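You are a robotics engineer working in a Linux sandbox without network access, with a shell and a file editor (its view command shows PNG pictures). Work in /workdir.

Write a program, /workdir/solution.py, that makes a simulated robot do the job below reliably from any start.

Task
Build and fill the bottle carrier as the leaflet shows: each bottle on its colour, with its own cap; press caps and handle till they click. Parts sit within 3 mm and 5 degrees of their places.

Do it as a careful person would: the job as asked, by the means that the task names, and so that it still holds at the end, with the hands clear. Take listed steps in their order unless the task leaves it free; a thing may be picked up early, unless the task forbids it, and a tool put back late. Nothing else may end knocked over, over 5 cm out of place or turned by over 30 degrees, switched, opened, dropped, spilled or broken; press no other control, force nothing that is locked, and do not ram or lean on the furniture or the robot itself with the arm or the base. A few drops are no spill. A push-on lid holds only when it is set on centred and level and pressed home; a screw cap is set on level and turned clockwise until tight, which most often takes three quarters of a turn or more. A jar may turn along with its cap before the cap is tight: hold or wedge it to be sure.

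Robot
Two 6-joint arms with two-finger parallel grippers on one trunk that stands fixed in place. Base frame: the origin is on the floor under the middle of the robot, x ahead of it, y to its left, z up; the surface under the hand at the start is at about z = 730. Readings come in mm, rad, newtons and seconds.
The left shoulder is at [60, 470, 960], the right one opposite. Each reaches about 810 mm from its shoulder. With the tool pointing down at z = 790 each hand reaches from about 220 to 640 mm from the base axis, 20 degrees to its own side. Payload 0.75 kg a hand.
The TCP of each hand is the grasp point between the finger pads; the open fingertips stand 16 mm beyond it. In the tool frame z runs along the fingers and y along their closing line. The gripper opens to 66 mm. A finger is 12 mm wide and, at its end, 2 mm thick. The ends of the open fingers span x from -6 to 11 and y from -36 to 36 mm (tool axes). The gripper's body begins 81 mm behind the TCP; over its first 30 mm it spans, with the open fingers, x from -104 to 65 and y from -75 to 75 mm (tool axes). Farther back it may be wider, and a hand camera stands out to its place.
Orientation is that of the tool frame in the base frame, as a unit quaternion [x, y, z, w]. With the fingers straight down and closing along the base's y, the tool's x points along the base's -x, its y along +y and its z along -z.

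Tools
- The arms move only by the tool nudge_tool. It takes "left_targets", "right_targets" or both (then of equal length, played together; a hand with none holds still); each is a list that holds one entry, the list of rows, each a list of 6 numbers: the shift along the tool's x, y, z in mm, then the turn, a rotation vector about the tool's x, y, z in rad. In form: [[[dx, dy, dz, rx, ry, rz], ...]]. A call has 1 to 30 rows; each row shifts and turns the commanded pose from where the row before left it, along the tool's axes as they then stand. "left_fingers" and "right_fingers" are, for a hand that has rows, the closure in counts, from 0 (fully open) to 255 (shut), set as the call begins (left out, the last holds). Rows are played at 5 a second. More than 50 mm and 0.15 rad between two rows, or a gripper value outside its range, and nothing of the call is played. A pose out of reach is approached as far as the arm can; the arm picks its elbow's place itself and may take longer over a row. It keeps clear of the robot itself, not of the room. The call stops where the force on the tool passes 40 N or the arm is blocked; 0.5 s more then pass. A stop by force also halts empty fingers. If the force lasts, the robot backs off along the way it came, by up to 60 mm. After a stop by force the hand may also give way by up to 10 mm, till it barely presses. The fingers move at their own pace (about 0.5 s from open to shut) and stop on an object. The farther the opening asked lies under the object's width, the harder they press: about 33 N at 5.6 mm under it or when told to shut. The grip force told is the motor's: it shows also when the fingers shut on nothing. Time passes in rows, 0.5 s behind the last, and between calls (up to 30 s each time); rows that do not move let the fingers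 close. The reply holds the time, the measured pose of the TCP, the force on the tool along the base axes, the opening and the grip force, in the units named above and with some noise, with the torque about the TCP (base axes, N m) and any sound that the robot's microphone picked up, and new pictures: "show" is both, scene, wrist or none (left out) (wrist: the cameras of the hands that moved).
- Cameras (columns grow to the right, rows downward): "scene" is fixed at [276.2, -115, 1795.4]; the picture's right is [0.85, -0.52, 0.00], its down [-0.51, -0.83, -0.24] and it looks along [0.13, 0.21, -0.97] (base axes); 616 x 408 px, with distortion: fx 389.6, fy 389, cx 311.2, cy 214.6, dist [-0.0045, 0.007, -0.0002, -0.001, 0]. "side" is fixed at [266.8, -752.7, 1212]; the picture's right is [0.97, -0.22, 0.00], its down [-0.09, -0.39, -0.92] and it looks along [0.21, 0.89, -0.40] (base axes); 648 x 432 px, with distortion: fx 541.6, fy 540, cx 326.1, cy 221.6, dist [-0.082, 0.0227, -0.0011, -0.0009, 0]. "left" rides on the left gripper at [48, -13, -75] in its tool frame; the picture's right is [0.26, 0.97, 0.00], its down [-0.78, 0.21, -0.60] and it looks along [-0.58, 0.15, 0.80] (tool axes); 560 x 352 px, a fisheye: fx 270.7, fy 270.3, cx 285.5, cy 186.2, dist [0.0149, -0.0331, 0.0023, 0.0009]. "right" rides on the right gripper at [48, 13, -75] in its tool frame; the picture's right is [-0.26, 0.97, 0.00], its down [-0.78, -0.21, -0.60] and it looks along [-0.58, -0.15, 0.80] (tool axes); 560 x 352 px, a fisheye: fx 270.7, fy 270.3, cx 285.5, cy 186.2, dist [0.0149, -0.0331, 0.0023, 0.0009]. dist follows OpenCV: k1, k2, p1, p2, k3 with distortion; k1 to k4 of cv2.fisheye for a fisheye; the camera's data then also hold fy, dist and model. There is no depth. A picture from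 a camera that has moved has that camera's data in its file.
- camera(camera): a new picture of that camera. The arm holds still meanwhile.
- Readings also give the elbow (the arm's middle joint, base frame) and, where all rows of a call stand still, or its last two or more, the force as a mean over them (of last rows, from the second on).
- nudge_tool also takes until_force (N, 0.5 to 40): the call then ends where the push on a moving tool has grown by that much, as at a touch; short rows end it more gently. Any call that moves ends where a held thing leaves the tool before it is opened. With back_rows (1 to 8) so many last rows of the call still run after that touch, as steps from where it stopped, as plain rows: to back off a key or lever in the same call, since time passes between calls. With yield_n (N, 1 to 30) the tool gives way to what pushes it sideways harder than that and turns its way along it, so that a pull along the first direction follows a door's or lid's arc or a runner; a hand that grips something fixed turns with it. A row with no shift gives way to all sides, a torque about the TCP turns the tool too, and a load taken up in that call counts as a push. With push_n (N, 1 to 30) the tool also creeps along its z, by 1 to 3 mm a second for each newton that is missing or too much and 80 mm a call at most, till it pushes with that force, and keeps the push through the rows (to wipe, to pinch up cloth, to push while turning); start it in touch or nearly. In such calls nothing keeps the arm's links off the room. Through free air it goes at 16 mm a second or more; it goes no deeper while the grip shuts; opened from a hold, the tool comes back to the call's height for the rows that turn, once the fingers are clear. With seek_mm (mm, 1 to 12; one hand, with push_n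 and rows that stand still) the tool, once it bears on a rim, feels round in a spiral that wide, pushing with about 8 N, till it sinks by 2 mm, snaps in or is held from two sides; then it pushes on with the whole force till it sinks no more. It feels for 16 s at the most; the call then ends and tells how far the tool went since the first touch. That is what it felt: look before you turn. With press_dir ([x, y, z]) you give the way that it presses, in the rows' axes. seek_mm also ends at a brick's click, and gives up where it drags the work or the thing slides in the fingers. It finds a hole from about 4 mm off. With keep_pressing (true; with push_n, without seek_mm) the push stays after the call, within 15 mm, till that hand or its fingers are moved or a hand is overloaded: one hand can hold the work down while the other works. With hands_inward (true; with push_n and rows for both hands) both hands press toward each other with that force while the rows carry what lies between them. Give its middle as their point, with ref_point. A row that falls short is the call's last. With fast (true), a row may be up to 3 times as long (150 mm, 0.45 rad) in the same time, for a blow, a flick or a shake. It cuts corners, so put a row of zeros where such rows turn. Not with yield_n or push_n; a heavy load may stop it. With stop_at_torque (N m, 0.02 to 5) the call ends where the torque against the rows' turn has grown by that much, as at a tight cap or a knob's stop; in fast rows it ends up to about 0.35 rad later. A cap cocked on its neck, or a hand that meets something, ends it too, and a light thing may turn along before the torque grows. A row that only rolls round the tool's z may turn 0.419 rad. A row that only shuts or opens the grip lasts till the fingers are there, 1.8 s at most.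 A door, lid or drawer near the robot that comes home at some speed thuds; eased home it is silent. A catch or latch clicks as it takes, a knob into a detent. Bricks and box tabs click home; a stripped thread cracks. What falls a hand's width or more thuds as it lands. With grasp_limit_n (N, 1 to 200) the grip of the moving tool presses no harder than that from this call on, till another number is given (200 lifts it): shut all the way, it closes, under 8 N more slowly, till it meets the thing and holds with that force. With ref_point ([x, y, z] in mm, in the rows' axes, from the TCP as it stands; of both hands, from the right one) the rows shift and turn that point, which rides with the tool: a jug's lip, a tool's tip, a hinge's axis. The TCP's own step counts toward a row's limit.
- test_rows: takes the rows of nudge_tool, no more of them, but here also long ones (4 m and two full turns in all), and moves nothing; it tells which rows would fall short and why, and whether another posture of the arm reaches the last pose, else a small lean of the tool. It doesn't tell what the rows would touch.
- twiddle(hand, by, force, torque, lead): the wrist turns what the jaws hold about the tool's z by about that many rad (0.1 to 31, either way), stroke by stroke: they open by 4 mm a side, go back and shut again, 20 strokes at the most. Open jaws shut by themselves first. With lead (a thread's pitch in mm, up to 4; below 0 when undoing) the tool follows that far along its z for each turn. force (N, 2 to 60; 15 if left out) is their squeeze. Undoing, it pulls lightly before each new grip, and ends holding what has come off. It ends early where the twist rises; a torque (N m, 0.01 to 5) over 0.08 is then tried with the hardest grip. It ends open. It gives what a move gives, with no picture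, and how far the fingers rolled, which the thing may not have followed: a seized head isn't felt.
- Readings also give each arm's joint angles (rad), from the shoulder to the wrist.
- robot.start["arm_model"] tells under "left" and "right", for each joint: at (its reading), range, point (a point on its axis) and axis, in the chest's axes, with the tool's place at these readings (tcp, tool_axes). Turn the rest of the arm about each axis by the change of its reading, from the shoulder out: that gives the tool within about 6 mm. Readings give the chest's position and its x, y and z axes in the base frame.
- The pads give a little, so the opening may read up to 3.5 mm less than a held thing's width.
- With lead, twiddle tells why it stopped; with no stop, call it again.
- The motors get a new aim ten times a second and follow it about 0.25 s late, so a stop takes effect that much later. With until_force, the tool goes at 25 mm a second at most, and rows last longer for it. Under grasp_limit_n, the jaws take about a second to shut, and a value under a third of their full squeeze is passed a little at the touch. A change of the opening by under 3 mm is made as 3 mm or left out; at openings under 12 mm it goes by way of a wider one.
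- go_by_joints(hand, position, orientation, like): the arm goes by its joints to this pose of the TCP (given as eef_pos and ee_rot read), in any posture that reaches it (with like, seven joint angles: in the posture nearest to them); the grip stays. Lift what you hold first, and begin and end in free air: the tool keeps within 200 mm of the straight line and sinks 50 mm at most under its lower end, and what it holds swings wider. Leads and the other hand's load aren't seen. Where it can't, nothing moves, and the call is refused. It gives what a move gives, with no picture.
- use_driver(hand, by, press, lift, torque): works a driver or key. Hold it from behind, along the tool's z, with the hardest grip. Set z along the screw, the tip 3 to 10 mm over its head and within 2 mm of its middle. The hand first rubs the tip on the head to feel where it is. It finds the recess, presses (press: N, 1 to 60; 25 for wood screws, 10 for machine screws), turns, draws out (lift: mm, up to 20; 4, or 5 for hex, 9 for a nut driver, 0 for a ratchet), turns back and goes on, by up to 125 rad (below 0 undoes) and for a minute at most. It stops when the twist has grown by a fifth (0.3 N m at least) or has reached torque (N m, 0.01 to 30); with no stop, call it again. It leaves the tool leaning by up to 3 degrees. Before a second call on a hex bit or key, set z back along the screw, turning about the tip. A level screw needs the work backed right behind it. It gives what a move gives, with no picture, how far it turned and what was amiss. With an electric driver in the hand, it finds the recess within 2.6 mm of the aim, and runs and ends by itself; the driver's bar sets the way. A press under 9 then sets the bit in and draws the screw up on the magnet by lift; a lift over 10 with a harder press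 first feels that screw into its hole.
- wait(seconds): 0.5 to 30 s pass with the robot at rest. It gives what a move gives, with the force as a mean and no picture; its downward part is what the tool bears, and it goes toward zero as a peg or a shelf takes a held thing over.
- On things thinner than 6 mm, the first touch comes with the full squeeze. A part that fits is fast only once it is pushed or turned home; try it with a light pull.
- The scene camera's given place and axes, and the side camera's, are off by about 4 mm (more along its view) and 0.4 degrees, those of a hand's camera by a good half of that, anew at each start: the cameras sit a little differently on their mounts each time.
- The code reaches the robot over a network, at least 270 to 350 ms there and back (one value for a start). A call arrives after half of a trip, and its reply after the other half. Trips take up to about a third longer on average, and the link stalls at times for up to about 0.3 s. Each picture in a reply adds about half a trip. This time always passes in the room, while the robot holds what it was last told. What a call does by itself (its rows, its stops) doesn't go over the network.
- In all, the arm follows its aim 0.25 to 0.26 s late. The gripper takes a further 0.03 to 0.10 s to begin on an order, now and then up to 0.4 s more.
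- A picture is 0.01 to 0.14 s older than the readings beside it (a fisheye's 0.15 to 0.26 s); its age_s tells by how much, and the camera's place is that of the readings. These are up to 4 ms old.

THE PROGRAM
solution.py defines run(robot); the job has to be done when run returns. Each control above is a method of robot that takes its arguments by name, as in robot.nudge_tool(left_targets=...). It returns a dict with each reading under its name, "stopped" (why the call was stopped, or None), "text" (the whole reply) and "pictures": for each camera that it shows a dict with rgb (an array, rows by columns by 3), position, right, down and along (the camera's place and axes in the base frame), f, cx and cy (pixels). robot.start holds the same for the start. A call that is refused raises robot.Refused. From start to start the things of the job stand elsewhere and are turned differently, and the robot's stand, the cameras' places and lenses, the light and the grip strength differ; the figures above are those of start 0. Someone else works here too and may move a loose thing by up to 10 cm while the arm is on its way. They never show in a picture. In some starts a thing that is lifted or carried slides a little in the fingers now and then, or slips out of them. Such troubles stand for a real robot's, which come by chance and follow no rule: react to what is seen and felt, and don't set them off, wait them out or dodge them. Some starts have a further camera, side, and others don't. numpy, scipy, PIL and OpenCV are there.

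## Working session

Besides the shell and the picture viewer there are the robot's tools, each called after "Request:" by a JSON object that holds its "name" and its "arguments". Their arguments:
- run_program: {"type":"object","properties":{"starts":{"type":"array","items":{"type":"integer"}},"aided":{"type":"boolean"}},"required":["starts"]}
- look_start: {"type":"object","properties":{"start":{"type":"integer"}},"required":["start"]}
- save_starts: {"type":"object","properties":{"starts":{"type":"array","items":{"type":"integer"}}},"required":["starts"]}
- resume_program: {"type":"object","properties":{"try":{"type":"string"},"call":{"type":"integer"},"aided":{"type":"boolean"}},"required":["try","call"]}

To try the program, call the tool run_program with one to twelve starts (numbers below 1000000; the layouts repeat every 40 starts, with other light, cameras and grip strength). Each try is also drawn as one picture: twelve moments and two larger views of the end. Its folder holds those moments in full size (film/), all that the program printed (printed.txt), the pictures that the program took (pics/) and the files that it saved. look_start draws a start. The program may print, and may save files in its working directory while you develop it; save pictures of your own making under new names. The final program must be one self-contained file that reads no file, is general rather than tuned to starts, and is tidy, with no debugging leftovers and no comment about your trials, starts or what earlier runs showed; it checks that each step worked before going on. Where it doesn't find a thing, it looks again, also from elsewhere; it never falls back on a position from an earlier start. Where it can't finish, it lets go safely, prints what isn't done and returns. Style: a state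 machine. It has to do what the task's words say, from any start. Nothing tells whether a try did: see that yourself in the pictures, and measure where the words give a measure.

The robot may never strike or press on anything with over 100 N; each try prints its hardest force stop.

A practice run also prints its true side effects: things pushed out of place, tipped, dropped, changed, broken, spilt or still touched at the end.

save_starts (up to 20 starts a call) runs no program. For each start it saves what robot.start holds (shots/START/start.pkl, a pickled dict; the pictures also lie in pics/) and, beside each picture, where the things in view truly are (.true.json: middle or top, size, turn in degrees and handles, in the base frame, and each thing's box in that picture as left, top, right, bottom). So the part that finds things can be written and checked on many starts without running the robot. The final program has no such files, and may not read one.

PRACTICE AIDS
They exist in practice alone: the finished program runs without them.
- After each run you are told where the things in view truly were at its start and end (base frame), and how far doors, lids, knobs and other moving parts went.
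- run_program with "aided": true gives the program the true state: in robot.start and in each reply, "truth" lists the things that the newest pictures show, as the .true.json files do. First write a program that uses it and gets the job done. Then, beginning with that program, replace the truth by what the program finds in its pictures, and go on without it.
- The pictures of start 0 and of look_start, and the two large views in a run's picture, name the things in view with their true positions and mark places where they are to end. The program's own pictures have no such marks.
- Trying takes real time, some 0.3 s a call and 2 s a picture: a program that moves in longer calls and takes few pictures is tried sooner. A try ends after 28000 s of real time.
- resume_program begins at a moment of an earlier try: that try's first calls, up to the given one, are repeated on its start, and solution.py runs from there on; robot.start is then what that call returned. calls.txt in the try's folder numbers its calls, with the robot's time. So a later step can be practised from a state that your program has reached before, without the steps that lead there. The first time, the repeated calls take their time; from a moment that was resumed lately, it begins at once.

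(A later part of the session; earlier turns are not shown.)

Request:
{"name": "run_program", "arguments": {"starts": [64,65,66,67,68,69,70,71,72,73,74,75]}}

```text
start 64: the program ran to its end; ended at 1277 s after 719 calls; force stops 0; side effects: none; picture: runs/041_start64/film.png
truly, at the start (base frame, mm): plywood carrier base middle [463.0, 98.0, 755.0], turned 162.0 degrees; long divider middle [585.0, -189.0, 766.0], turned -93.0 degrees; short divider middle [532.0, -141.0, 766.0], turned -93.0 degrees; short divider middle [477.0, -138.0, 766.0], turned -93.0 degrees; picnic name plate middle [496.0, -263.0, 765.0], turned -93.0 degrees; red juice bottle middle [575.0, 375.0, 789.0], turned -90.0 degrees; orange juice bottle middle [652.0, 451.0, 789.0], turned -90.0 degrees; yellow juice bottle middle [575.0, 299.0, 789.0], turned -90.0 degrees; green juice bottle middle [652.0, 299.0, 789.0], turned -90.0 degrees; blue juice bottle middle [575.0, 451.0, 789.0], turned -90.0 degrees; purple juice bottle middle [652.0, 375.0, 789.0], turned -90.0 degrees; red juice cap middle [513.0, 287.0, 744.0], turned -90.0 degrees; orange juice cap middle [321.0, 320.0, 738.0], turned -124.0 degrees; yellow juice cap middle [513.0, 427.0, 744.0], turned -90.0 degrees; green juice cap middle [424.0, 523.0, 738.0], turned 117.0 degrees; blue juice cap middle [513.0, 357.0, 744.0], turned -90.0 degrees
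truly, at the end (base frame, mm): plywood carrier base middle [315.0, 33.0, 755.0], turned 94.0 degrees; long divider middle [310.0, 33.0, 767.0], turned -86.0 degrees; short divider middle [313.0, 0.0, 767.0], turned -176.0 degrees; short divider middle [308.0, 64.0, 767.0], turned -176.0 degrees; picnic name plate middle [385.0, 38.0, 771.0], turned 94.0 degrees; red juice bottle middle [282.0, -34.0, 790.0], turned -132.0 degrees; orange juice bottle middle [279.0, 31.0, 790.0], turned -153.0 degrees; yellow juice bottle middle [273.0, 95.0, 790.0], turned -102.0 degrees; green juice bottle middle [348.0, -30.0, 790.0], turned -147.0 degrees; blue juice bottle middle [343.0, 36.0, 790.0], turned -132.0 degrees; purple juice bottle middle [340.0, 98.0, 790.0], turned -132.0 degrees; red juice cap middle [282.0, -34.0, 842.0], turned -105.0 degrees; orange juice cap middle [279.0, 31.0, 842.0], turned -154.0 degrees; yellow juice cap middle [273.0, 95.0, 842.0], turned -156.0 degrees; green juice cap middle [348.0, -30.0, 842.0], turned 0.0 degrees; blue juice cap middle [343.0, 36.0, 842.0], turned -134.0 degrees
The carrier is built and filled.

start 65: the program ran to its end; ended at 1636 s after 306 calls; force stops 0; side effects: none; picture: runs/041_start65/film.png
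truly, at the start (base frame, mm): plywood carrier base middle [486.0, -3.0, 755.0], turned 160.0 degrees; long divider middle [532.0, -268.0, 766.0], turned -90.0 degrees; short divider middle [477.0, -223.0, 766.0], turned -90.0 degrees; short divider middle [422.0, -222.0, 766.0], turned -90.0 degrees; picnic name plate middle [446.0, -345.0, 765.0], turned -90.0 degrees; red juice bottle middle [525.0, 275.0, 789.0], turned -90.0 degrees; orange juice bottle middle [602.0, 351.0, 789.0], turned -90.0 degrees; yellow juice bottle middle [525.0, 199.0, 789.0], turned -90.0 degrees; green juice bottle middle [602.0, 199.0, 789.0], turned -90.0 degrees; blue juice bottle middle [525.0, 351.0, 789.0], turned -90.0 degrees; purple juice bottle middle [602.0, 275.0, 789.0], turned -90.0 degrees; red juice cap middle [463.0, 187.0, 744.0], turned -90.0 degrees; orange juice cap middle [405.0, 195.0, 744.0], turned -157.0 degrees; yellow juice cap middle [463.0, 327.0, 744.0], turned -90.0 degrees; green juice cap middle [415.0, 363.0, 744.0], turned -90.0 degrees; blue juice cap middle [463.0, 257.0, 744.0], turned -90.0 degrees
truly, at the end (base frame, mm): plywood carrier base middle [302.0, 87.0, 755.0], turned 91.0 degrees; long divider middle [302.0, 31.0, 797.0], turned -89.0 degrees; short divider middle [477.0, -223.0, 766.0], turned -90.0 degrees; short divider middle [422.0, -222.0, 766.0], turned -90.0 degrees; picnic name plate middle [446.0, -345.0, 765.0], turned -90.0 degrees; red juice bottle middle [525.0, 275.0, 789.0], turned -90.0 degrees; orange juice bottle middle [602.0, 351.0, 789.0], turned -90.0 degrees; yellow juice bottle middle [525.0, 199.0, 789.0], turned -90.0 degrees; green juice bottle middle [602.0, 199.0, 789.0], turned -90.0 degrees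; blue juice bottle middle [525.0, 351.0, 789.0], turned -90.0 degrees; purple juice bottle middle [602.0, 275.0, 789.0], turned -90.0 degrees; red juice cap middle [463.0, 187.0, 744.0], turned -90.0 degrees; orange juice cap middle [405.0, 195.0, 744.0], turned -157.0 degrees; yellow juice cap middle [463.0, 327.0, 744.0], turned -90.0 degrees; green juice cap middle [415.0, 363.0, 744.0], turned -90.0 degrees; blue juice cap middle [463.0, 257.0, 744.0], turned -90.0 degrees
release: the long divider is not where it was left
grasp: the fingers missed the long divider
grasp: the long divider is not as it was seen
grasp: the long divider is not as it was seen
grasp: the long divider is not as it was seen
grasp: the long divider is not as it was seen
grasp: the long divider is not as it was seen
Not done: long divider, short divider, short divider, name plate, red bottle, orange bottle, yellow bottle, green bottle, blue bottle, purple bottle, red cap, orange cap, yellow cap, green cap, blue cap, purple cap, handle

start 66: the program ran to its end; ended at 2331 s after 885 calls; force stops 0; side effects: none; picture: runs/041_start66/film.png
truly, at the start (base frame, mm): plywood carrier base middle [566.0, 88.0, 755.0], turned 0.0 degrees; long divider middle [575.0, -183.0, 766.0], turned -106.0 degrees; short divider middle [535.0, -125.0, 766.0], turned -106.0 degrees; short divider middle [482.0, -109.0, 766.0], turned -106.0 degrees; picnic name plate middle [472.0, -234.0, 765.0], turned -106.0 degrees; red juice bottle middle [579.0, 367.0, 789.0], turned -90.0 degrees; orange juice bottle middle [656.0, 443.0, 789.0], turned -90.0 degrees; yellow juice bottle middle [579.0, 291.0, 789.0], turned -90.0 degrees; green juice bottle middle [656.0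, 291.0, 789.0], turned -90.0 degrees; blue juice bottle middle [579.0, 443.0, 789.0], turned -90.0 degrees; purple juice bottle middle [656.0, 367.0, 789.0], turned -90.0 degrees; red juice cap middle [443.0, 525.0, 738.0], turned -37.0 degrees; orange juice cap middle [469.0, 314.0, 744.0], turned -90.0 degrees; yellow juice cap middle [517.0, 419.0, 744.0], turned -90.0 degrees; green juice cap middle [469.0, 454.0, 744.0], turned -90.0 degrees; blue juice cap middle [517.0, 349.0, 744.0], turned -90.0 degrees
truly, at the end (base frame, mm): plywood carrier base middle [324.0, 27.0, 755.0], turned 90.0 degrees; long divider middle [320.0, 27.0, 767.0], turned -90.0 degrees; short divider middle [320.0, -5.0, 767.0], turned 180.0 degrees; short divider middle [321.0, 59.0, 767.0], turned 179.0 degrees; picnic name plate middle [394.0, 27.0, 771.0], turned 90.0 degrees; red juice bottle middle [286.0, -37.0, 790.0], turned -134.0 degrees; orange juice bottle middle [287.0, 28.0, 790.0], turned -150.0 degrees; yellow juice bottle middle [287.0, 91.0, 790.0], turned -120.0 degrees; green juice bottle middle [355.0, -42.0, 790.0], turned -151.0 degrees; blue juice bottle middle [350.0, 28.0, 790.0], turned -149.0 degrees; purple juice bottle middle [353.0, 91.0, 790.0], turned -135.0 degrees; red juice cap middle [286.0, -37.0, 842.0], turned -156.0 degrees; orange juice cap middle [287.0, 28.0, 842.0], turned -134.0 degrees; yellow juice cap middle [287.0, 91.0, 842.0], turned -149.0 degrees; green juice cap middle [355.0, -42.0, 842.0], turned 135.0 degrees; blue juice cap middle [350.0, 28.0, 842.0], turned -135.0 degrees
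release: the handle is not where it was left
grasp: the blue bottle is not as it was seen
grasp: the blue bottle is not as it was seen
grasp: the blue bottle is not as it was seen
Not done: blue bottle, handle

start 67: the program ran to its end; ended at 1288 s after 701 calls; force stops 0; side effects: none; picture: runs/041_start67/film.png
truly, at the start (base frame, mm): plywood carrier base middle [470.0, -5.0, 755.0], turned -165.0 degrees; long divider middle [526.0, -262.0, 766.0], turned -89.0 degrees; short divider middle [471.0, -217.0, 766.0], turned -89.0 degrees; short divider middle [416.0, -218.0, 766.0], turned -89.0 degrees; picnic name plate middle [442.0, -341.0, 765.0], turned -89.0 degrees; red juice bottle middle [525.0, 275.0, 789.0], turned -90.0 degrees; orange juice bottle middle [602.0, 351.0, 789.0], turned -90.0 degrees; yellow juice bottle middle [525.0, 199.0, 789.0], turned -90.0 degrees; green juice bottle middle [602.0, 199.0, 789.0], turned -90.0 degrees; blue juice bottle middle [525.0, 351.0, 789.0], turned -90.0 degrees; purple juice bottle middle [602.0, 275.0, 789.0], turned -90.0 degrees; red juice cap middle [463.0, 187.0, 744.0], turned -90.0 degrees; orange juice cap middle [414.0, 198.0, 744.0], turned 92.0 degrees; yellow juice cap middle [372.0, 422.0, 738.0], turned 159.0 degrees; green juice cap middle [415.0, 363.0, 744.0], turned -90.0 degrees; blue juice cap middle [463.0, 257.0, 744.0], turned -90.0 degrees
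truly, at the end (base frame, mm): plywood carrier base middle [315.0, 23.0, 755.0], turned -95.0 degrees; long divider middle [320.0, 23.0, 767.0], turned -95.0 degrees; short divider middle [322.0, 55.0, 767.0], turned 175.0 degrees; short divider middle [317.0, -10.0, 767.0], turned 175.0 degrees; picnic name plate middle [245.0, 30.0, 771.0], turned -95.0 degrees; red juice bottle middle [357.0, 84.0, 790.0], turned -126.0 degrees; orange juice bottle middle [352.0, 20.0, 790.0], turned -140.0 degrees; yellow juice bottle middle [348.0, -45.0, 790.0], turned -95.0 degrees; green juice bottle middle [291.0, 88.0, 790.0], turned -95.0 degrees; blue juice bottle middle [286.0, 26.0, 790.0], turned -125.0 degrees; purple juice bottle middle [281.0, -38.0, 790.0], turned -156.0 degrees; red juice cap middle [357.0, 84.0, 842.0], turned -80.0 degrees; orange juice cap middle [352.0, 20.0, 842.0], turned 72.0 degrees; yellow juice cap middle [348.0, -45.0, 842.0], turned 20.0 degrees; green juice cap middle [291.0, 88.0, 842.0], turned 144.0 degrees; blue juice cap middle [286.0, 26.0, 842.0], turned -125.0 degrees
The carrier is built and filled.

start 68: the program ran to its end; ended at 1275 s after 713 calls; force stops 0; side effects: none; picture: runs/041_start68/film.png
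truly, at the start (base frame, mm): plywood carrier base middle [514.0, -5.0, 755.0], turned 7.0 degrees; long divider middle [588.0, -283.0, 766.0], turned -93.0 degrees; short divider middle [535.0, -236.0, 766.0], turned -93.0 degrees; short divider middle [480.0, -233.0, 766.0], turned -93.0 degrees; picnic name plate middle [499.0, -357.0, 765.0], turned -93.0 degrees; red juice bottle middle [575.0, 275.0, 789.0], turned -90.0 degrees; orange juice bottle middle [652.0, 351.0, 789.0], turned -90.0 degrees; yellow juice bottle middle [565.0, 189.0, 789.0], turned -61.0 degrees; green juice bottle middle [652.0, 199.0, 789.0], turned -90.0 degrees; blue juice bottle middle [575.0, 351.0, 789.0], turned -90.0 degrees; purple juice bottle middle [652.0, 275.0, 789.0], turned -90.0 degrees; red juice cap middle [498.0, 190.0, 744.0], turned -1.0 degrees; orange juice cap middle [374.0, 147.0, 738.0], turned -106.0 degrees; yellow juice cap middle [497.0, 429.0, 739.0], turned -90.0 degrees; green juice cap middle [495.0, 335.0, 744.0], turned 8.0 degrees; blue juice cap middle [513.0, 257.0, 744.0], turned -90.0 degrees
truly, at the end (base frame, mm): plywood carrier base middle [318.0, 7.0, 755.0], turned 87.0 degrees; long divider middle [314.0, 7.0, 767.0], turned -93.0 degrees; short divider middle [312.0, -25.0, 767.0], turned 177.0 degrees; short divider middle [316.0, 39.0, 767.0], turned 177.0 degrees; picnic name plate middle [389.0, 3.0, 771.0], turned 86.0 degrees; red juice bottle middle [278.0, -56.0, 790.0], turned -154.0 degrees; orange juice bottle middle [281.0, 7.0, 790.0], turned -139.0 degrees; yellow juice bottle middle [284.0, 72.0, 790.0], turned -80.0 degrees; green juice bottle middle [343.0, -58.0, 790.0], turned -123.0 degrees; blue juice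 bottle middle [346.0, 5.0, 790.0], turned -124.0 degrees; purple juice bottle middle [351.0, 68.0, 790.0], turned 132.0 degrees; red juice cap middle [278.0, -56.0, 842.0], turned -20.0 degrees; orange juice cap middle [281.0, 7.0, 842.0], turned -79.0 degrees; yellow juice cap middle [284.0, 72.0, 842.0], turned 159.0 degrees; green juice cap middle [343.0, -58.0, 842.0], turned -70.0 degrees; blue juice cap middle [346.0, 5.0, 842.0], turned -123.0 degrees
grasp: something is in the way of the left hand
grasp: the blue cap is not as it was seen
The carrier is built and filled.

start 69: the program ran to its end; ended at 1272 s after 711 calls; force stops 0; side effects: none; picture: runs/041_start69/film.png
truly, at the start (base frame, mm): plywood carrier base middle [558.0, 5.0, 755.0], turned -162.0 degrees; long divider middle [569.0, -284.0, 766.0], turned -92.0 degrees; short divider middle [516.0, -237.0, 766.0], turned -92.0 degrees; short divider middle [461.0, -235.0, 766.0], turned -92.0 degrees; picnic name plate middle [480.0, -359.0, 765.0], turned -92.0 degrees; red juice bottle middle [580.0, 275.0, 789.0], turned -91.0 degrees; orange juice bottle middle [659.0, 349.0, 789.0], turned -91.0 degrees; yellow juice bottle middle [579.0, 199.0, 789.0], turned -91.0 degrees; green juice bottle middle [656.0, 197.0, 789.0], turned -91.0 degrees; blue juice bottle middle [582.0, 351.0, 789.0], turned -91.0 degrees; purple juice bottle middle [657.0, 273.0, 789.0], turned -91.0 degrees; red juice cap middle [517.0, 188.0, 744.0], turned -91.0 degrees; orange juice cap middle [328.0, 202.0, 738.0], turned -177.0 degrees; yellow juice cap middle [520.0, 328.0, 744.0], turned -91.0 degrees; green juice cap middle [473.0, 365.0, 744.0], turned -91.0 degrees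; blue juice cap middle [518.0, 258.0, 744.0], turned -91.0 degrees
truly, at the end (base frame, mm): plywood carrier base middle [310.0, 25.0, 755.0], turned -89.0 degrees; long divider middle [314.0, 25.0, 767.0], turned -90.0 degrees; short divider middle [314.0, 57.0, 767.0], turned -180.0 degrees; short divider middle [313.0, -8.0, 767.0], turned -179.0 degrees; picnic name plate middle [238.0, 25.0, 771.0], turned -89.0 degrees; red juice bottle middle [347.0, 90.0, 790.0], turned -106.0 degrees; orange juice bottle middle [347.0, 24.0, 790.0], turned -120.0 degrees; yellow juice bottle middle [348.0, -38.0, 790.0], turned -90.0 degrees; green juice bottle middle [282.0, 89.0, 790.0], turned -90.0 degrees; blue juice bottle middle [281.0, 25.0, 790.0], turned -135.0 degrees; purple juice bottle middle [282.0, -39.0, 790.0], turned -150.0 degrees; red juice cap middle [347.0, 90.0, 842.0], turned -76.0 degrees; orange juice cap middle [347.0, 24.0, 842.0], turned 169.0 degrees; yellow juice cap middle [348.0, -38.0, 842.0], turned -165.0 degrees; green juice cap middle [282.0, 89.0, 842.0], turned 148.0 degrees; blue juice cap middle [281.0, 25.0, 842.0], turned -121.0 degrees
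The carrier is built and filled.

start 70: the program ran to its end; ended at 1347 s after 707 calls; force stops 0; side effects: none; picture: runs/041_start70/film.png
truly, at the start (base frame, mm): plywood carrier base middle [536.0, -43.0, 755.0], turned 169.0 degrees; long divider middle [530.0, -285.0, 766.0], turned -90.0 degrees; short divider middle [475.0, -240.0, 766.0], turned -90.0 degrees; short divider middle [420.0, -240.0, 766.0], turned -90.0 degrees; picnic name plate middle [445.0, -363.0, 765.0], turned -90.0 degrees; red juice bottle middle [543.0, 277.0, 789.0], turned -90.0 degrees; orange juice bottle middle [620.0, 354.0, 789.0], turned -90.0 degrees; yellow juice bottle middle [544.0, 201.0, 789.0], turned -90.0 degrees; green juice bottle middle [621.0, 202.0, 789.0], turned -90.0 degrees; blue juice bottle middle [543.0, 353.0, 789.0], turned -90.0 degrees; purple juice bottle middle [620.0, 278.0, 789.0], turned -90.0 degrees; red juice cap middle [482.0, 189.0, 744.0], turned -90.0 degrees; orange juice cap middle [347.0, 145.0, 738.0], turned 59.0 degrees; yellow juice cap middle [481.0, 329.0, 744.0], turned -90.0 degrees; green juice cap middle [432.0, 364.0, 744.0], turned -90.0 degrees; blue juice cap middle [481.0, 259.0, 744.0], turned -90.0 degrees
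truly, at the end (base frame, mm): plywood carrier base middle [316.0, -3.0, 755.0], turned 91.0 degrees; long divider middle [312.0, -3.0, 767.0], turned -89.0 degrees; short divider middle [312.0, -36.0, 767.0], turned -179.0 degrees; short divider middle [311.0, 28.0, 767.0], turned -179.0 degrees; picnic name plate middle [386.0, -2.0, 771.0], turned 91.0 degrees; red juice bottle middle [282.0, -69.0, 790.0], turned -150.0 degrees; orange juice bottle middle [279.0, -4.0, 790.0], turned -134.0 degrees; yellow juice bottle middle [277.0, 59.0, 790.0], turned -90.0 degrees; green juice bottle middle [346.0, -68.0, 790.0], turned -149.0 degrees; blue juice bottle middle [346.0, -4.0, 790.0], turned -119.0 degrees; purple juice bottle middle [343.0, 61.0, 790.0], turned -129.0 degrees; red juice cap middle [282.0, -69.0, 842.0], turned -89.0 degrees; orange juice cap middle [279.0, -4.0, 842.0], turned 88.0 degrees; yellow juice cap middle [277.0, 59.0, 842.0], turned -135.0 degrees; green juice cap middle [346.0, -68.0, 842.0], turned 136.0 degrees; blue juice cap middle [346.0, -4.0, 842.0], turned -135.0 degrees
The carrier is built and filled.

start 71: the program ran to its end; ended at 1222 s after 694 calls; force stops 0; side effects: none; picture: runs/041_start71/film.png
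truly, at the start (base frame, mm): plywood carrier base middle [512.0, 22.0, 755.0], turned 171.0 degrees; long divider middle [521.0, -285.0, 766.0], turned -91.0 degrees; short divider middle [466.0, -239.0, 766.0], turned -91.0 degrees; short divider middle [411.0, -238.0, 766.0], turned -91.0 degrees; picnic name plate middle [434.0, -362.0, 765.0], turned -91.0 degrees; red juice bottle middle [545.0, 294.0, 789.0], turned -88.0 degrees; orange juice bottle middle [620.0, 373.0, 789.0], turned -88.0 degrees; yellow juice bottle middle [548.0, 218.0, 789.0], turned -88.0 degrees; green juice bottle middle [625.0, 221.0, 789.0], turned -88.0 degrees; blue juice bottle middle [543.0, 370.0, 789.0], turned -88.0 degrees; purple juice bottle middle [622.0, 297.0, 789.0], turned -88.0 degrees; red juice cap middle [487.0, 204.0, 744.0], turned -88.0 degrees; orange juice cap middle [300.0, 151.0, 738.0], turned -34.0 degrees; yellow juice cap middle [482.0, 344.0, 744.0], turned -88.0 degrees; green juice cap middle [423.0, 354.0, 744.0], turned -171.0 degrees; blue juice cap middle [484.0, 274.0, 744.0], turned -88.0 degrees
truly, at the end (base frame, mm): plywood carrier base middle [316.0, -8.0, 755.0], turned 92.0 degrees; long divider middle [312.0, -7.0, 767.0], turned -89.0 degrees; short divider middle [312.0, -40.0, 767.0], turned -179.0 degrees; short divider middle [312.0, 25.0, 767.0], turned -178.0 degrees; picnic name plate middle [386.0, -5.0, 771.0], turned 92.0 degrees; red juice bottle middle [281.0, -74.0, 790.0], turned -147.0 degrees; orange juice bottle middle [277.0, -9.0, 790.0], turned -132.0 degrees; yellow juice bottle middle [278.0, 55.0, 790.0], turned -102.0 degrees; green juice bottle middle [347.0, -72.0, 790.0], turned -147.0 degrees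; blue juice bottle middle [345.0, -8.0, 790.0], turned -117.0 degrees; purple juice bottle middle [342.0, 57.0, 790.0], turned 139.0 degrees; red juice cap middle [281.0, -74.0, 842.0], turned -87.0 degrees; orange juice cap middle [277.0, -9.0, 842.0], turned -48.0 degrees; yellow juice cap middle [278.0, 55.0, 842.0], turned -134.0 degrees; green juice cap middle [347.0, -72.0, 842.0], turned 115.0 degrees; blue juice cap middle [345.0, -8.0, 842.0], turned -117.0 degrees
The carrier is built and filled.

start 72: the program ran to its end; ended at 1327 s after 712 calls; force stops 0; side effects: none; picture: runs/041_start72/film.png
truly, at the start (base frame, mm): plywood carrier base middle [541.0, 59.0, 755.0], turned 84.0 degrees; long divider middle [571.0, -230.0, 766.0], turned -96.0 degrees; short divider middle [521.0, -179.0, 766.0], turned -96.0 degrees; short divider middle [466.0, -173.0, 766.0], turned -96.0 degrees; picnic name plate middle [478.0, -298.0, 765.0], turned -96.0 degrees; red juice bottle middle [575.0, 325.0, 789.0], turned -90.0 degrees; orange juice bottle middle [652.0, 401.0, 789.0], turned -90.0 degrees; yellow juice bottle middle [527.0, 236.0, 789.0], turned 5.0 degrees; green juice bottle middle [652.0, 249.0, 789.0], turned -90.0 degrees; blue juice bottle middle [575.0, 401.0, 789.0], turned -90.0 degrees; purple juice bottle middle [652.0, 325.0, 789.0], turned -90.0 degrees; red juice cap middle [464.0, 353.0, 744.0], turned 88.0 degrees; orange juice cap middle [384.0, 309.0, 738.0], turned -139.0 degrees; yellow juice cap middle [513.0, 377.0, 744.0], turned -90.0 degrees; green juice cap middle [465.0, 413.0, 744.0], turned -90.0 degrees; blue juice cap middle [513.0, 307.0, 744.0], turned -90.0 degrees
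truly, at the end (base frame, mm): plywood carrier base middle [315.0, 30.0, 755.0], turned 93.0 degrees; long divider middle [311.0, 30.0, 767.0], turned -87.0 degrees; short divider middle [313.0, -2.0, 767.0], turned -177.0 degrees; short divider middle [309.0, 62.0, 767.0], turned -177.0 degrees; picnic name plate middle [385.0, 34.0, 771.0], turned 93.0 degrees; red juice bottle middle [283.0, -37.0, 790.0], turned -117.0 degrees; orange juice bottle middle [279.0, 28.0, 790.0], turned -147.0 degrees; yellow juice bottle middle [275.0, 92.0, 790.0], turned -6.0 degrees; green juice bottle middle [349.0, -32.0, 790.0], turned -133.0 degrees; blue juice bottle middle [345.0, 31.0, 790.0], turned -132.0 degrees; purple juice bottle middle [342.0, 95.0, 790.0], turned 139.0 degrees; red juice cap middle [283.0, -37.0, 842.0], turned 46.0 degrees; orange juice cap middle [279.0, 28.0, 842.0], turned -161.0 degrees; yellow juice cap middle [275.0, 92.0, 842.0], turned -133.0 degrees; green juice cap middle [349.0, -32.0, 842.0], turned -87.0 degrees; blue juice cap middle [345.0, 31.0, 842.0], turned -134.0 degrees
The carrier is built and filled.

start 73: the program ran to its end; ended at 1231 s after 674 calls; force stops 0; side effects: none; picture: runs/041_start73/film.png
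truly, at the start (base frame, mm): plywood carrier base middle [523.0, -1.0, 755.0], turned -22.0 degrees; long divider middle [574.0, -273.0, 766.0], turned -84.0 degrees; short divider middle [515.0, -235.0, 766.0], turned -84.0 degrees; short divider middle [460.0, -241.0, 766.0], turned -84.0 degrees; picnic name plate middle [499.0, -360.0, 765.0], turned -84.0 degrees; red juice bottle middle [575.0, 275.0, 789.0], turned -90.0 degrees; orange juice bottle middle [652.0, 351.0, 789.0], turned -90.0 degrees; yellow juice bottle middle [575.0, 199.0, 789.0], turned -90.0 degrees; green juice bottle middle [652.0, 199.0, 789.0], turned -90.0 degrees; blue juice bottle middle [575.0, 351.0, 789.0], turned -90.0 degrees; purple juice bottle middle [652.0, 275.0, 789.0], turned -90.0 degrees; red juice cap middle [513.0, 187.0, 744.0], turned -90.0 degrees; orange juice cap middle [335.0, 229.0, 738.0], turned 44.0 degrees; yellow juice cap middle [513.0, 327.0, 744.0], turned -90.0 degrees; green juice cap middle [437.0, 415.0, 738.0], turned -78.0 degrees; blue juice cap middle [513.0, 257.0, 744.0], turned -90.0 degrees
truly, at the end (base frame, mm): plywood carrier base middle [309.0, 24.0, 755.0], turned -88.0 degrees; long divider middle [313.0, 24.0, 767.0], turned -88.0 degrees; short divider middle [312.0, 56.0, 767.0], turned -178.0 degrees; short divider middle [314.0, -8.0, 767.0], turned -178.0 degrees; picnic name plate middle [237.0, 22.0, 771.0], turned -88.0 degrees; red juice bottle middle [343.0, 90.0, 790.0], turned -117.0 degrees; orange juice bottle middle [346.0, 24.0, 790.0], turned -162.0 degrees; yellow juice bottle middle [349.0, -41.0, 790.0], turned -87.0 degrees; green juice bottle middle [278.0, 87.0, 790.0], turned -132.0 degrees;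 blue juice bottle middle [279.0, 23.0, 790.0], turned -117.0 degrees; purple juice bottle middle [281.0, -42.0, 790.0], turned -147.0 degrees; red juice cap middle [343.0, 90.0, 842.0], turned -72.0 degrees; orange juice cap middle [346.0, 24.0, 842.0], turned 33.0 degrees; yellow juice cap middle [349.0, -41.0, 842.0], turned -87.0 degrees; green juice cap middle [278.0, 87.0, 842.0], turned -94.0 degrees; blue juice cap middle [279.0, 23.0, 842.0], turned -131.0 degrees
The carrier is built and filled.

start 74: the program ran to its end; ended at 1276 s after 689 calls; force stops 0; side effects: none; picture: runs/041_start74/film.png
truly, at the start (base frame, mm): plywood carrier base middle [532.0, 96.0, 755.0], turned -99.0 degrees; long divider middle [580.0, -185.0, 766.0], turned -90.0 degrees; short divider middle [525.0, -140.0, 766.0], turned -90.0 degrees; short divider middle [470.0, -140.0, 766.0], turned -90.0 degrees; picnic name plate middle [495.0, -263.0, 765.0], turned -90.0 degrees; red juice bottle middle [575.0, 375.0, 789.0], turned -90.0 degrees; orange juice bottle middle [652.0, 451.0, 789.0], turned -90.0 degrees; yellow juice bottle middle [575.0, 299.0, 789.0], turned -90.0 degrees; green juice bottle middle [652.0, 299.0, 789.0], turned -90.0 degrees; blue juice bottle middle [575.0, 451.0, 789.0], turned -90.0 degrees; purple juice bottle middle [652.0, 375.0, 789.0], turned -90.0 degrees; red juice cap middle [513.0, 287.0, 744.0], turned -90.0 degrees; orange juice cap middle [341.0, 256.0, 738.0], turned 160.0 degrees; yellow juice cap middle [513.0, 427.0, 744.0], turned -90.0 degrees; green juice cap middle [465.0, 463.0, 744.0], turned -90.0 degrees; blue juice cap middle [513.0, 357.0, 744.0], turned -90.0 degrees
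truly, at the end (base frame, mm): plywood carrier base middle [323.0, 35.0, 755.0], turned -84.0 degrees; long divider middle [328.0, 36.0, 767.0], turned -84.0 degrees; short divider middle [324.0, 68.0, 767.0], turned -174.0 degrees; short divider middle [331.0, 4.0, 767.0], turned -174.0 degrees; picnic name plate middle [252.0, 28.0, 771.0], turned -84.0 degrees; red juice bottle middle [354.0, 103.0, 790.0], turned -114.0 degrees; orange juice bottle middle [360.0, 41.0, 790.0], turned -174.0 degrees; yellow juice bottle middle [369.0, -25.0, 790.0], turned -129.0 degrees; green juice bottle middle [289.0, 97.0, 790.0], turned -129.0 degrees; blue juice bottle middle [295.0, 33.0, 790.0], turned -129.0 degrees; purple juice bottle middle [301.0, -31.0, 790.0], turned -159.0 degrees; red juice cap middle [354.0, 103.0, 842.0], turned -84.0 degrees; orange juice cap middle [360.0, 41.0, 842.0], turned 135.0 degrees; yellow juice cap middle [369.0, -25.0, 842.0], turned 157.0 degrees; green juice cap middle [289.0, 97.0, 842.0], turned -84.0 degrees; blue juice cap middle [295.0, 33.0, 842.0], turned -130.0 degrees
The carrier is built and filled.

start 75: the program ran to its end; ended at 1338 s after 727 calls; force stops 0; side effects: none; picture: runs/041_start75/film.png
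truly, at the start (base frame, mm): plywood carrier base middle [544.0, 128.0, 755.0], turned 92.0 degrees; long divider middle [589.0, -167.0, 766.0], turned -93.0 degrees; short divider middle [536.0, -120.0, 766.0], turned -93.0 degrees; short divider middle [482.0, -117.0, 766.0], turned -93.0 degrees; picnic name plate middle [500.0, -241.0, 765.0], turned -93.0 degrees; red juice bottle middle [586.0, 393.0, 789.0], turned -87.0 degrees; orange juice bottle middle [659.0, 472.0, 789.0], turned -87.0 degrees; yellow juice bottle middle [589.0, 317.0, 789.0], turned -87.0 degrees; green juice bottle middle [666.0, 320.0, 789.0], turned -87.0 degrees; blue juice bottle middle [582.0, 469.0, 789.0], turned -87.0 degrees; purple juice bottle middle [663.0, 396.0, 789.0], turned -87.0 degrees; red juice cap middle [528.0, 302.0, 744.0], turned -87.0 degrees; orange juice cap middle [368.0, 369.0, 738.0], turned -10.0 degrees; yellow juice cap middle [521.0, 442.0, 744.0], turned -87.0 degrees; green juice cap middle [472.0, 476.0, 744.0], turned -87.0 degrees; blue juice cap middle [525.0, 372.0, 744.0], turned -87.0 degrees
truly, at the end (base frame, mm): plywood carrier base middle [321.0, 35.0, 755.0], turned 92.0 degrees; long divider middle [317.0, 35.0, 767.0], turned -88.0 degrees; short divider middle [317.0, 3.0, 767.0], turned -178.0 degrees; short divider middle [315.0, 67.0, 767.0], turned -178.0 degrees; picnic name plate middle [392.0, 37.0, 771.0], turned 92.0 degrees; red juice bottle middle [287.0, -30.0, 790.0], turned -145.0 degrees; orange juice bottle middle [285.0, 34.0, 790.0], turned -145.0 degrees; yellow juice bottle middle [281.0, 97.0, 790.0], turned -100.0 degrees; green juice bottle middle [353.0, -26.0, 790.0], turned -145.0 degrees;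 blue juice bottle middle [349.0, 35.0, 790.0], turned -130.0 degrees; purple juice bottle middle [348.0, 102.0, 790.0], turned 141.0 degrees; red juice cap middle [287.0, -30.0, 842.0], turned -84.0 degrees; orange juice cap middle [285.0, 34.0, 842.0], turned -53.0 degrees; yellow juice cap middle [281.0, 97.0, 842.0], turned -145.0 degrees; green juice cap middle [353.0, -26.0, 842.0], turned 140.0 degrees; blue juice cap middle [349.0, 35.0, 842.0], turned -130.0 degrees
The carrier is built and filled.
```

```bash
cd /workdir; ls runs/041_start65 runs/041_start65/film; ls runs/041_start65/pics | wc -l; sed -n 85,140p runs/041_start65/calls.txt | cut -c1-150
```

```text
runs/041_start65:
calls.txt
film
film.png
pics
printed.txt
solution.py

runs/041_start65/film:
00_0s.png
01_54s.png
02_93s.png
03_120s.png
04_182s.png
05_260s.png
06_451s.png
07_689s.png
08_980s.png
09_1161s.png
10_1405s.png
11_1636s.png
226
85 212.8 s camera
86 215.1 s nudge_tool
87 216.1 s nudge_tool
88 217.4 s nudge_tool
89 218.5 s nudge_tool
90 219.6 s nudge_tool
91 220.9 s nudge_tool
92 222.7 s nudge_tool
93 224.2 s nudge_tool
94 225.3 s go_by_joints
95 225.7 s camera
96 226.3 s camera
97 228.9 s nudge_tool
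98 229.3 s camera
99 229.9 s camera
100 232.1 s nudge_tool
101 233.2 s nudge_tool
102 234.3 s nudge_tool
103 235.3 s nudge_tool
104 236.6 s nudge_tool
105 237.7 s nudge_tool
106 238.7 s nudge_tool
107 240.0 s nudge_tool
108 241.7 s nudge_tool
109 243.3 s go_by_joints
110 243.7 s camera
111 244.2 s camera
112 246.9 s nudge_tool
113 247.3 s camera
114 247.9 s camera
115 250.2 s nudge_tool
116 251.3 s nudge_tool
117 252.6 s nudge_tool
118 253.7 s nudge_tool
119 254.8 s nudge_tool
120 256.1 s nudge_tool
121 257.8 s nudge_tool
122 259.4 s go_by_joints
123 259.7 s camera
124 260.3 s camera
125 262.9 s nudge_tool
126 263.3 s camera
127 263.9 s camera
128 266.1 s nudge_tool
129 267.3 s nudge_tool
130 268.3 s nudge_tool
131 269.6 s nudge_tool
132 270.7 s nudge_tool
133 271.8 s nudge_tool
134 272.8 s nudge_tool
135 274.1 s nudge_tool
136 276.2 s nudge_tool
137 276.5 s camera
138 277.1 s camera
139 285.4 s nudge_tool
140 289.3 s nudge_tool
```

View /workdir/runs/041_start65/film.png

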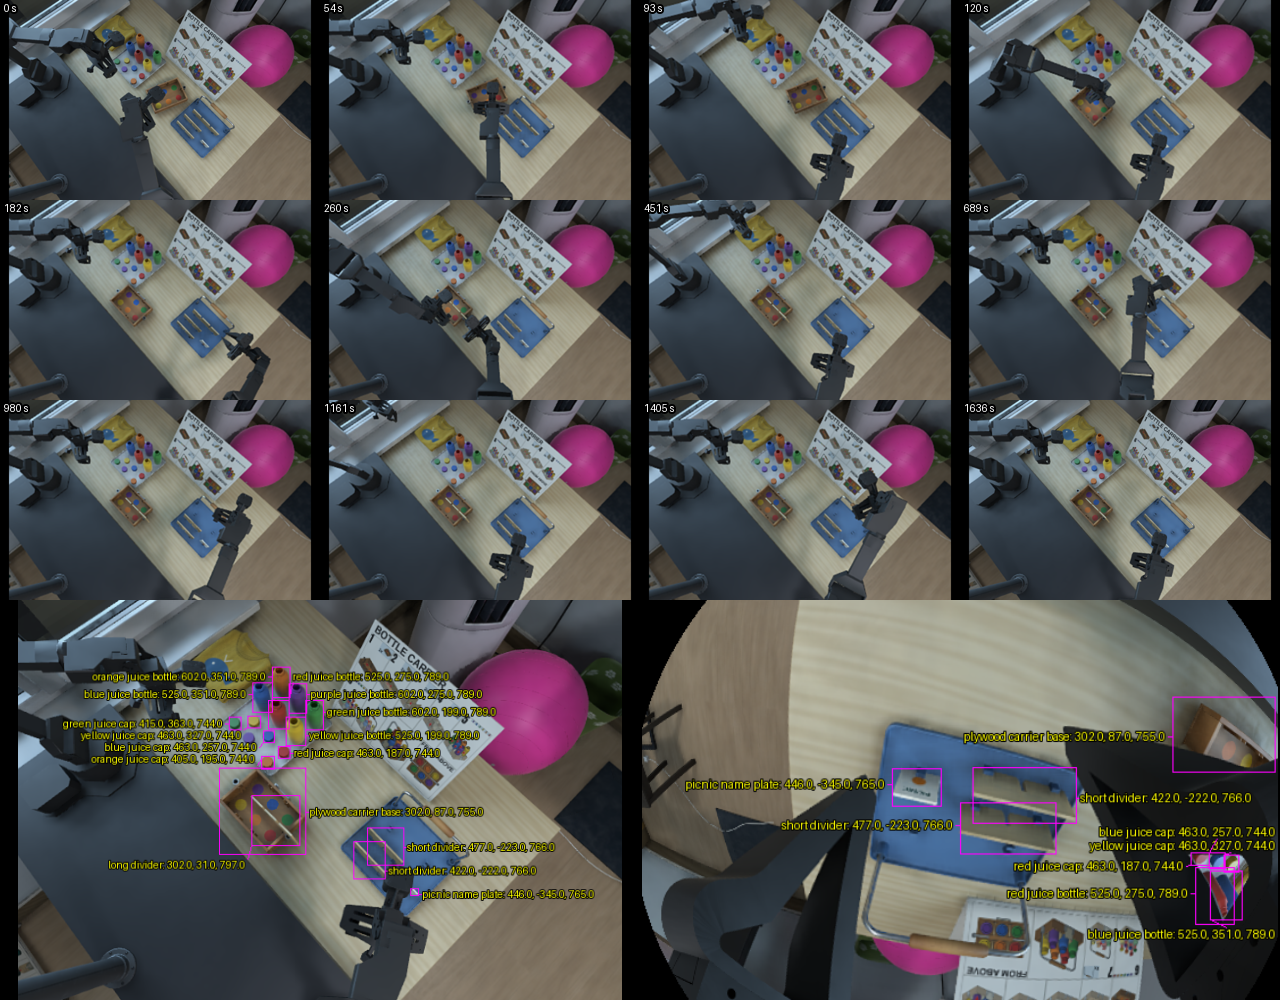

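View /workdir/runs/041_start66/film.png

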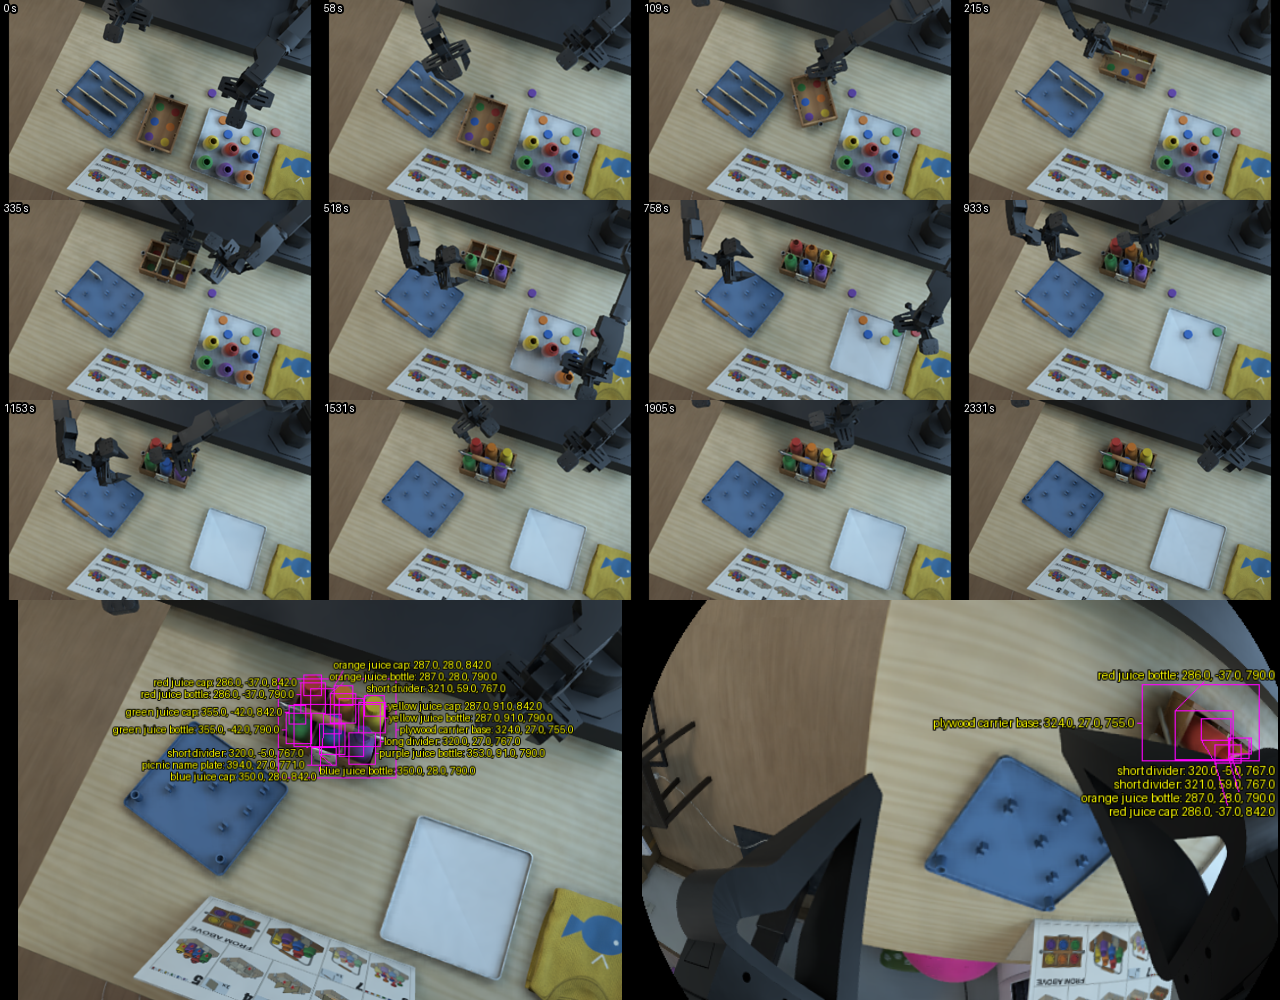

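```bash
cd /workdir; ls runs/041_start65/pics | grep png | sed -n 28,52p | tr '\n' ' '; echo; ls runs/041_start66/pics | grep png | tail -110 | tr '\n' ' '; cat dev/mont.py; grep -n "camera" runs/041_start65/calls.txt | awk '{print $1}' | cut -d: -f2 | tr '\n' ' '
```

```text
095_right.png 105_left.png 106_right.png 108_left.png 109_right.png 120_left.png 121_right.png 123_left.png 124_right.png 136_left.png 137_right.png 140_left.png 141_right.png 150_left.png 151_right.png 154_left.png 155_right.png 166_left.png 167_right.png 173_left.png 174_right.png 179_left.png 180_right.png 185_left.png 186_right.png 
538_right.png 540_left.png 541_right.png 553_left.png 554_right.png 566_left.png 567_right.png 571_left.png 573_left.png 583_left.png 584_right.png 586_left.png 587_right.png 593_left.png 594_right.png 607_left.png 608_right.png 613_left.png 615_left.png 622_left.png 623_right.png 625_left.png 626_right.png 634_left.png 635_right.png 646_left.png 647_right.png 652_left.png 654_left.png 661_left.png 662_right.png 664_left.png 665_right.png 684_left.png 685_right.png 698_left.png 699_right.png 703_left.png 706_right.png 710_right.png 712_right.png 722_left.png 724_right.png 726_left.png 727_right.png 766_left.png 767_right.png 776_left.png 777_right.png 781_left.png 782_right.png 787_left.png 788_right.png 793_right.png 794_left.png 801_right.png 802_left.png 807_right.png 808_left.png 811_left.png 815_right.png 822_left.png 826_left.png 827_right.png 831_left.png 832_right.png 837_left.png 842_left.png 843_right.png 847_left.png 848_right.png 853_left.png 854_right.png 858_left.png 863_left.png 864_right.png 868_left.png 869_right.png 874_left.png 875_right.png 878_left.png 880_left.png 882_left.png 885_left.png 886_right.png 891_left.png 892_right.png 896_left.png 897_right.png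 901_left.png 902_right.png 907_left.png 908_right.png 912_left.png 913_right.png 916_right.png 918_right.png 920_right.png 924_left.png 926_left.png 928_left.png 933_right.png 934_left.png 938_right.png 939_left.png 944_right.png 945_left.png 949_right.png 951_right.png 953_right.png import sys, cv2, numpy as np
def mont(files, cols, out, scale=1.0, labels=None):
    ims=[cv2.imread(f) if isinstance(f,str) else f for f in files]
    h=max(i.shape[0] for i in ims); w=max(i.shape[1] for i in ims)
    rows=(len(ims)+cols-1)//cols
    M=np.zeros((rows*h,cols*w,3),np.uint8)
    for k,i in enumerate(ims):
        i=i.copy()
        if labels: cv2.putText(i,str(labels[k]),(4,16),0,0.55,(0,255,255),2)
        M[k//cols*h:k//cols*h+i.shape[0],k%cols*w:k%cols*w+i.shape[1]]=i
    if scale!=1: M=cv2.resize(M,None,fx=scale,fy=scale,interpolation=cv2.INTER_CUBIC if scale>1 else cv2.INTER_AREA)
    cv2.imwrite(out,M)
if __name__=='__main__':
    out=sys.argv[1]; cols=int(sys.argv[2]); sc=float(sys.argv[3]); fs=sys.argv[4:]
    mont(fs,cols,out,sc,[f.split('/')[-1][:-4] if 'shots' not in f else f.split('/')[1] for f in fs])
5 10 12 14 16 18 22 24 26 28 30 33 35 38 40 53 55 57 59 62 64 66 71 73 81 82 84 85 95 96 98 99 110 111 113 114 123 124 126 127 137 138 143 144 148 149 153 154 157 159 161 163 165 167 170 171 175 176 179 181 183 187 188 191 193 195 197 199 201 203 205 207 209 211 213 216 218 220 222 224 226 231 232 236 237 241 242 246 249 251 255 257 266 268 270 272 274 277 279 282 285 287 290 292 295 297 300 302 305 
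```

```bash
cd /workdir/runs/041_start65/pics; python ../../../dev/mont.py /tmp/m.png 4 0.9 092_left.png 093_right.png 094_left.png 095_right.png 105_left.png 106_right.png 108_left.png 109_right.png 120_left.png 121_right.png 123_left.png 124_right.png 136_left.png 137_right.png 140_left.png 141_right.png 150_left.png 151_right.png 154_left.png 155_right.png 2>&1 | tail -1; ls | grep png | sed -n 20,28p | tr '\n' ' '; cat 105_left.json | head -c 600
```

```text
AttributeError: 'NoneType' object has no attribute 'shape'
070_left.png 072_left.png 075_left.png 077_left.png 081_right.png 084_right.png 086_right.png 092_right.png 095_right.png {"position": [184.4, 26.7, 972.8], "right": [-0.2747, 0.9582, -0.0797], "down": [0.5227, 0.2184, 0.8242], "along": [0.8071, 0.1848, -0.5608], "f": 270.7, "cx": 285.5, "cy": 186.2, "fy": 270.3, "dist": [0.0149, -0.0331, 0.0023, 0.0009], "model": "fisheye", "age_s": 0.217}
```

```bash
cd /workdir/runs/041_start65/pics; python ../../../dev/mont.py /tmp/m.png 4 0.9 105_left.png 106_right.png 108_left.png 109_right.png 120_left.png 121_right.png 123_left.png 124_right.png 136_left.png 137_right.png 140_left.png 141_right.png 150_left.png 151_right.png 154_left.png 155_right.png 166_left.png 167_right.png 173_left.png 174_right.png
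```

```text
(no output)
```

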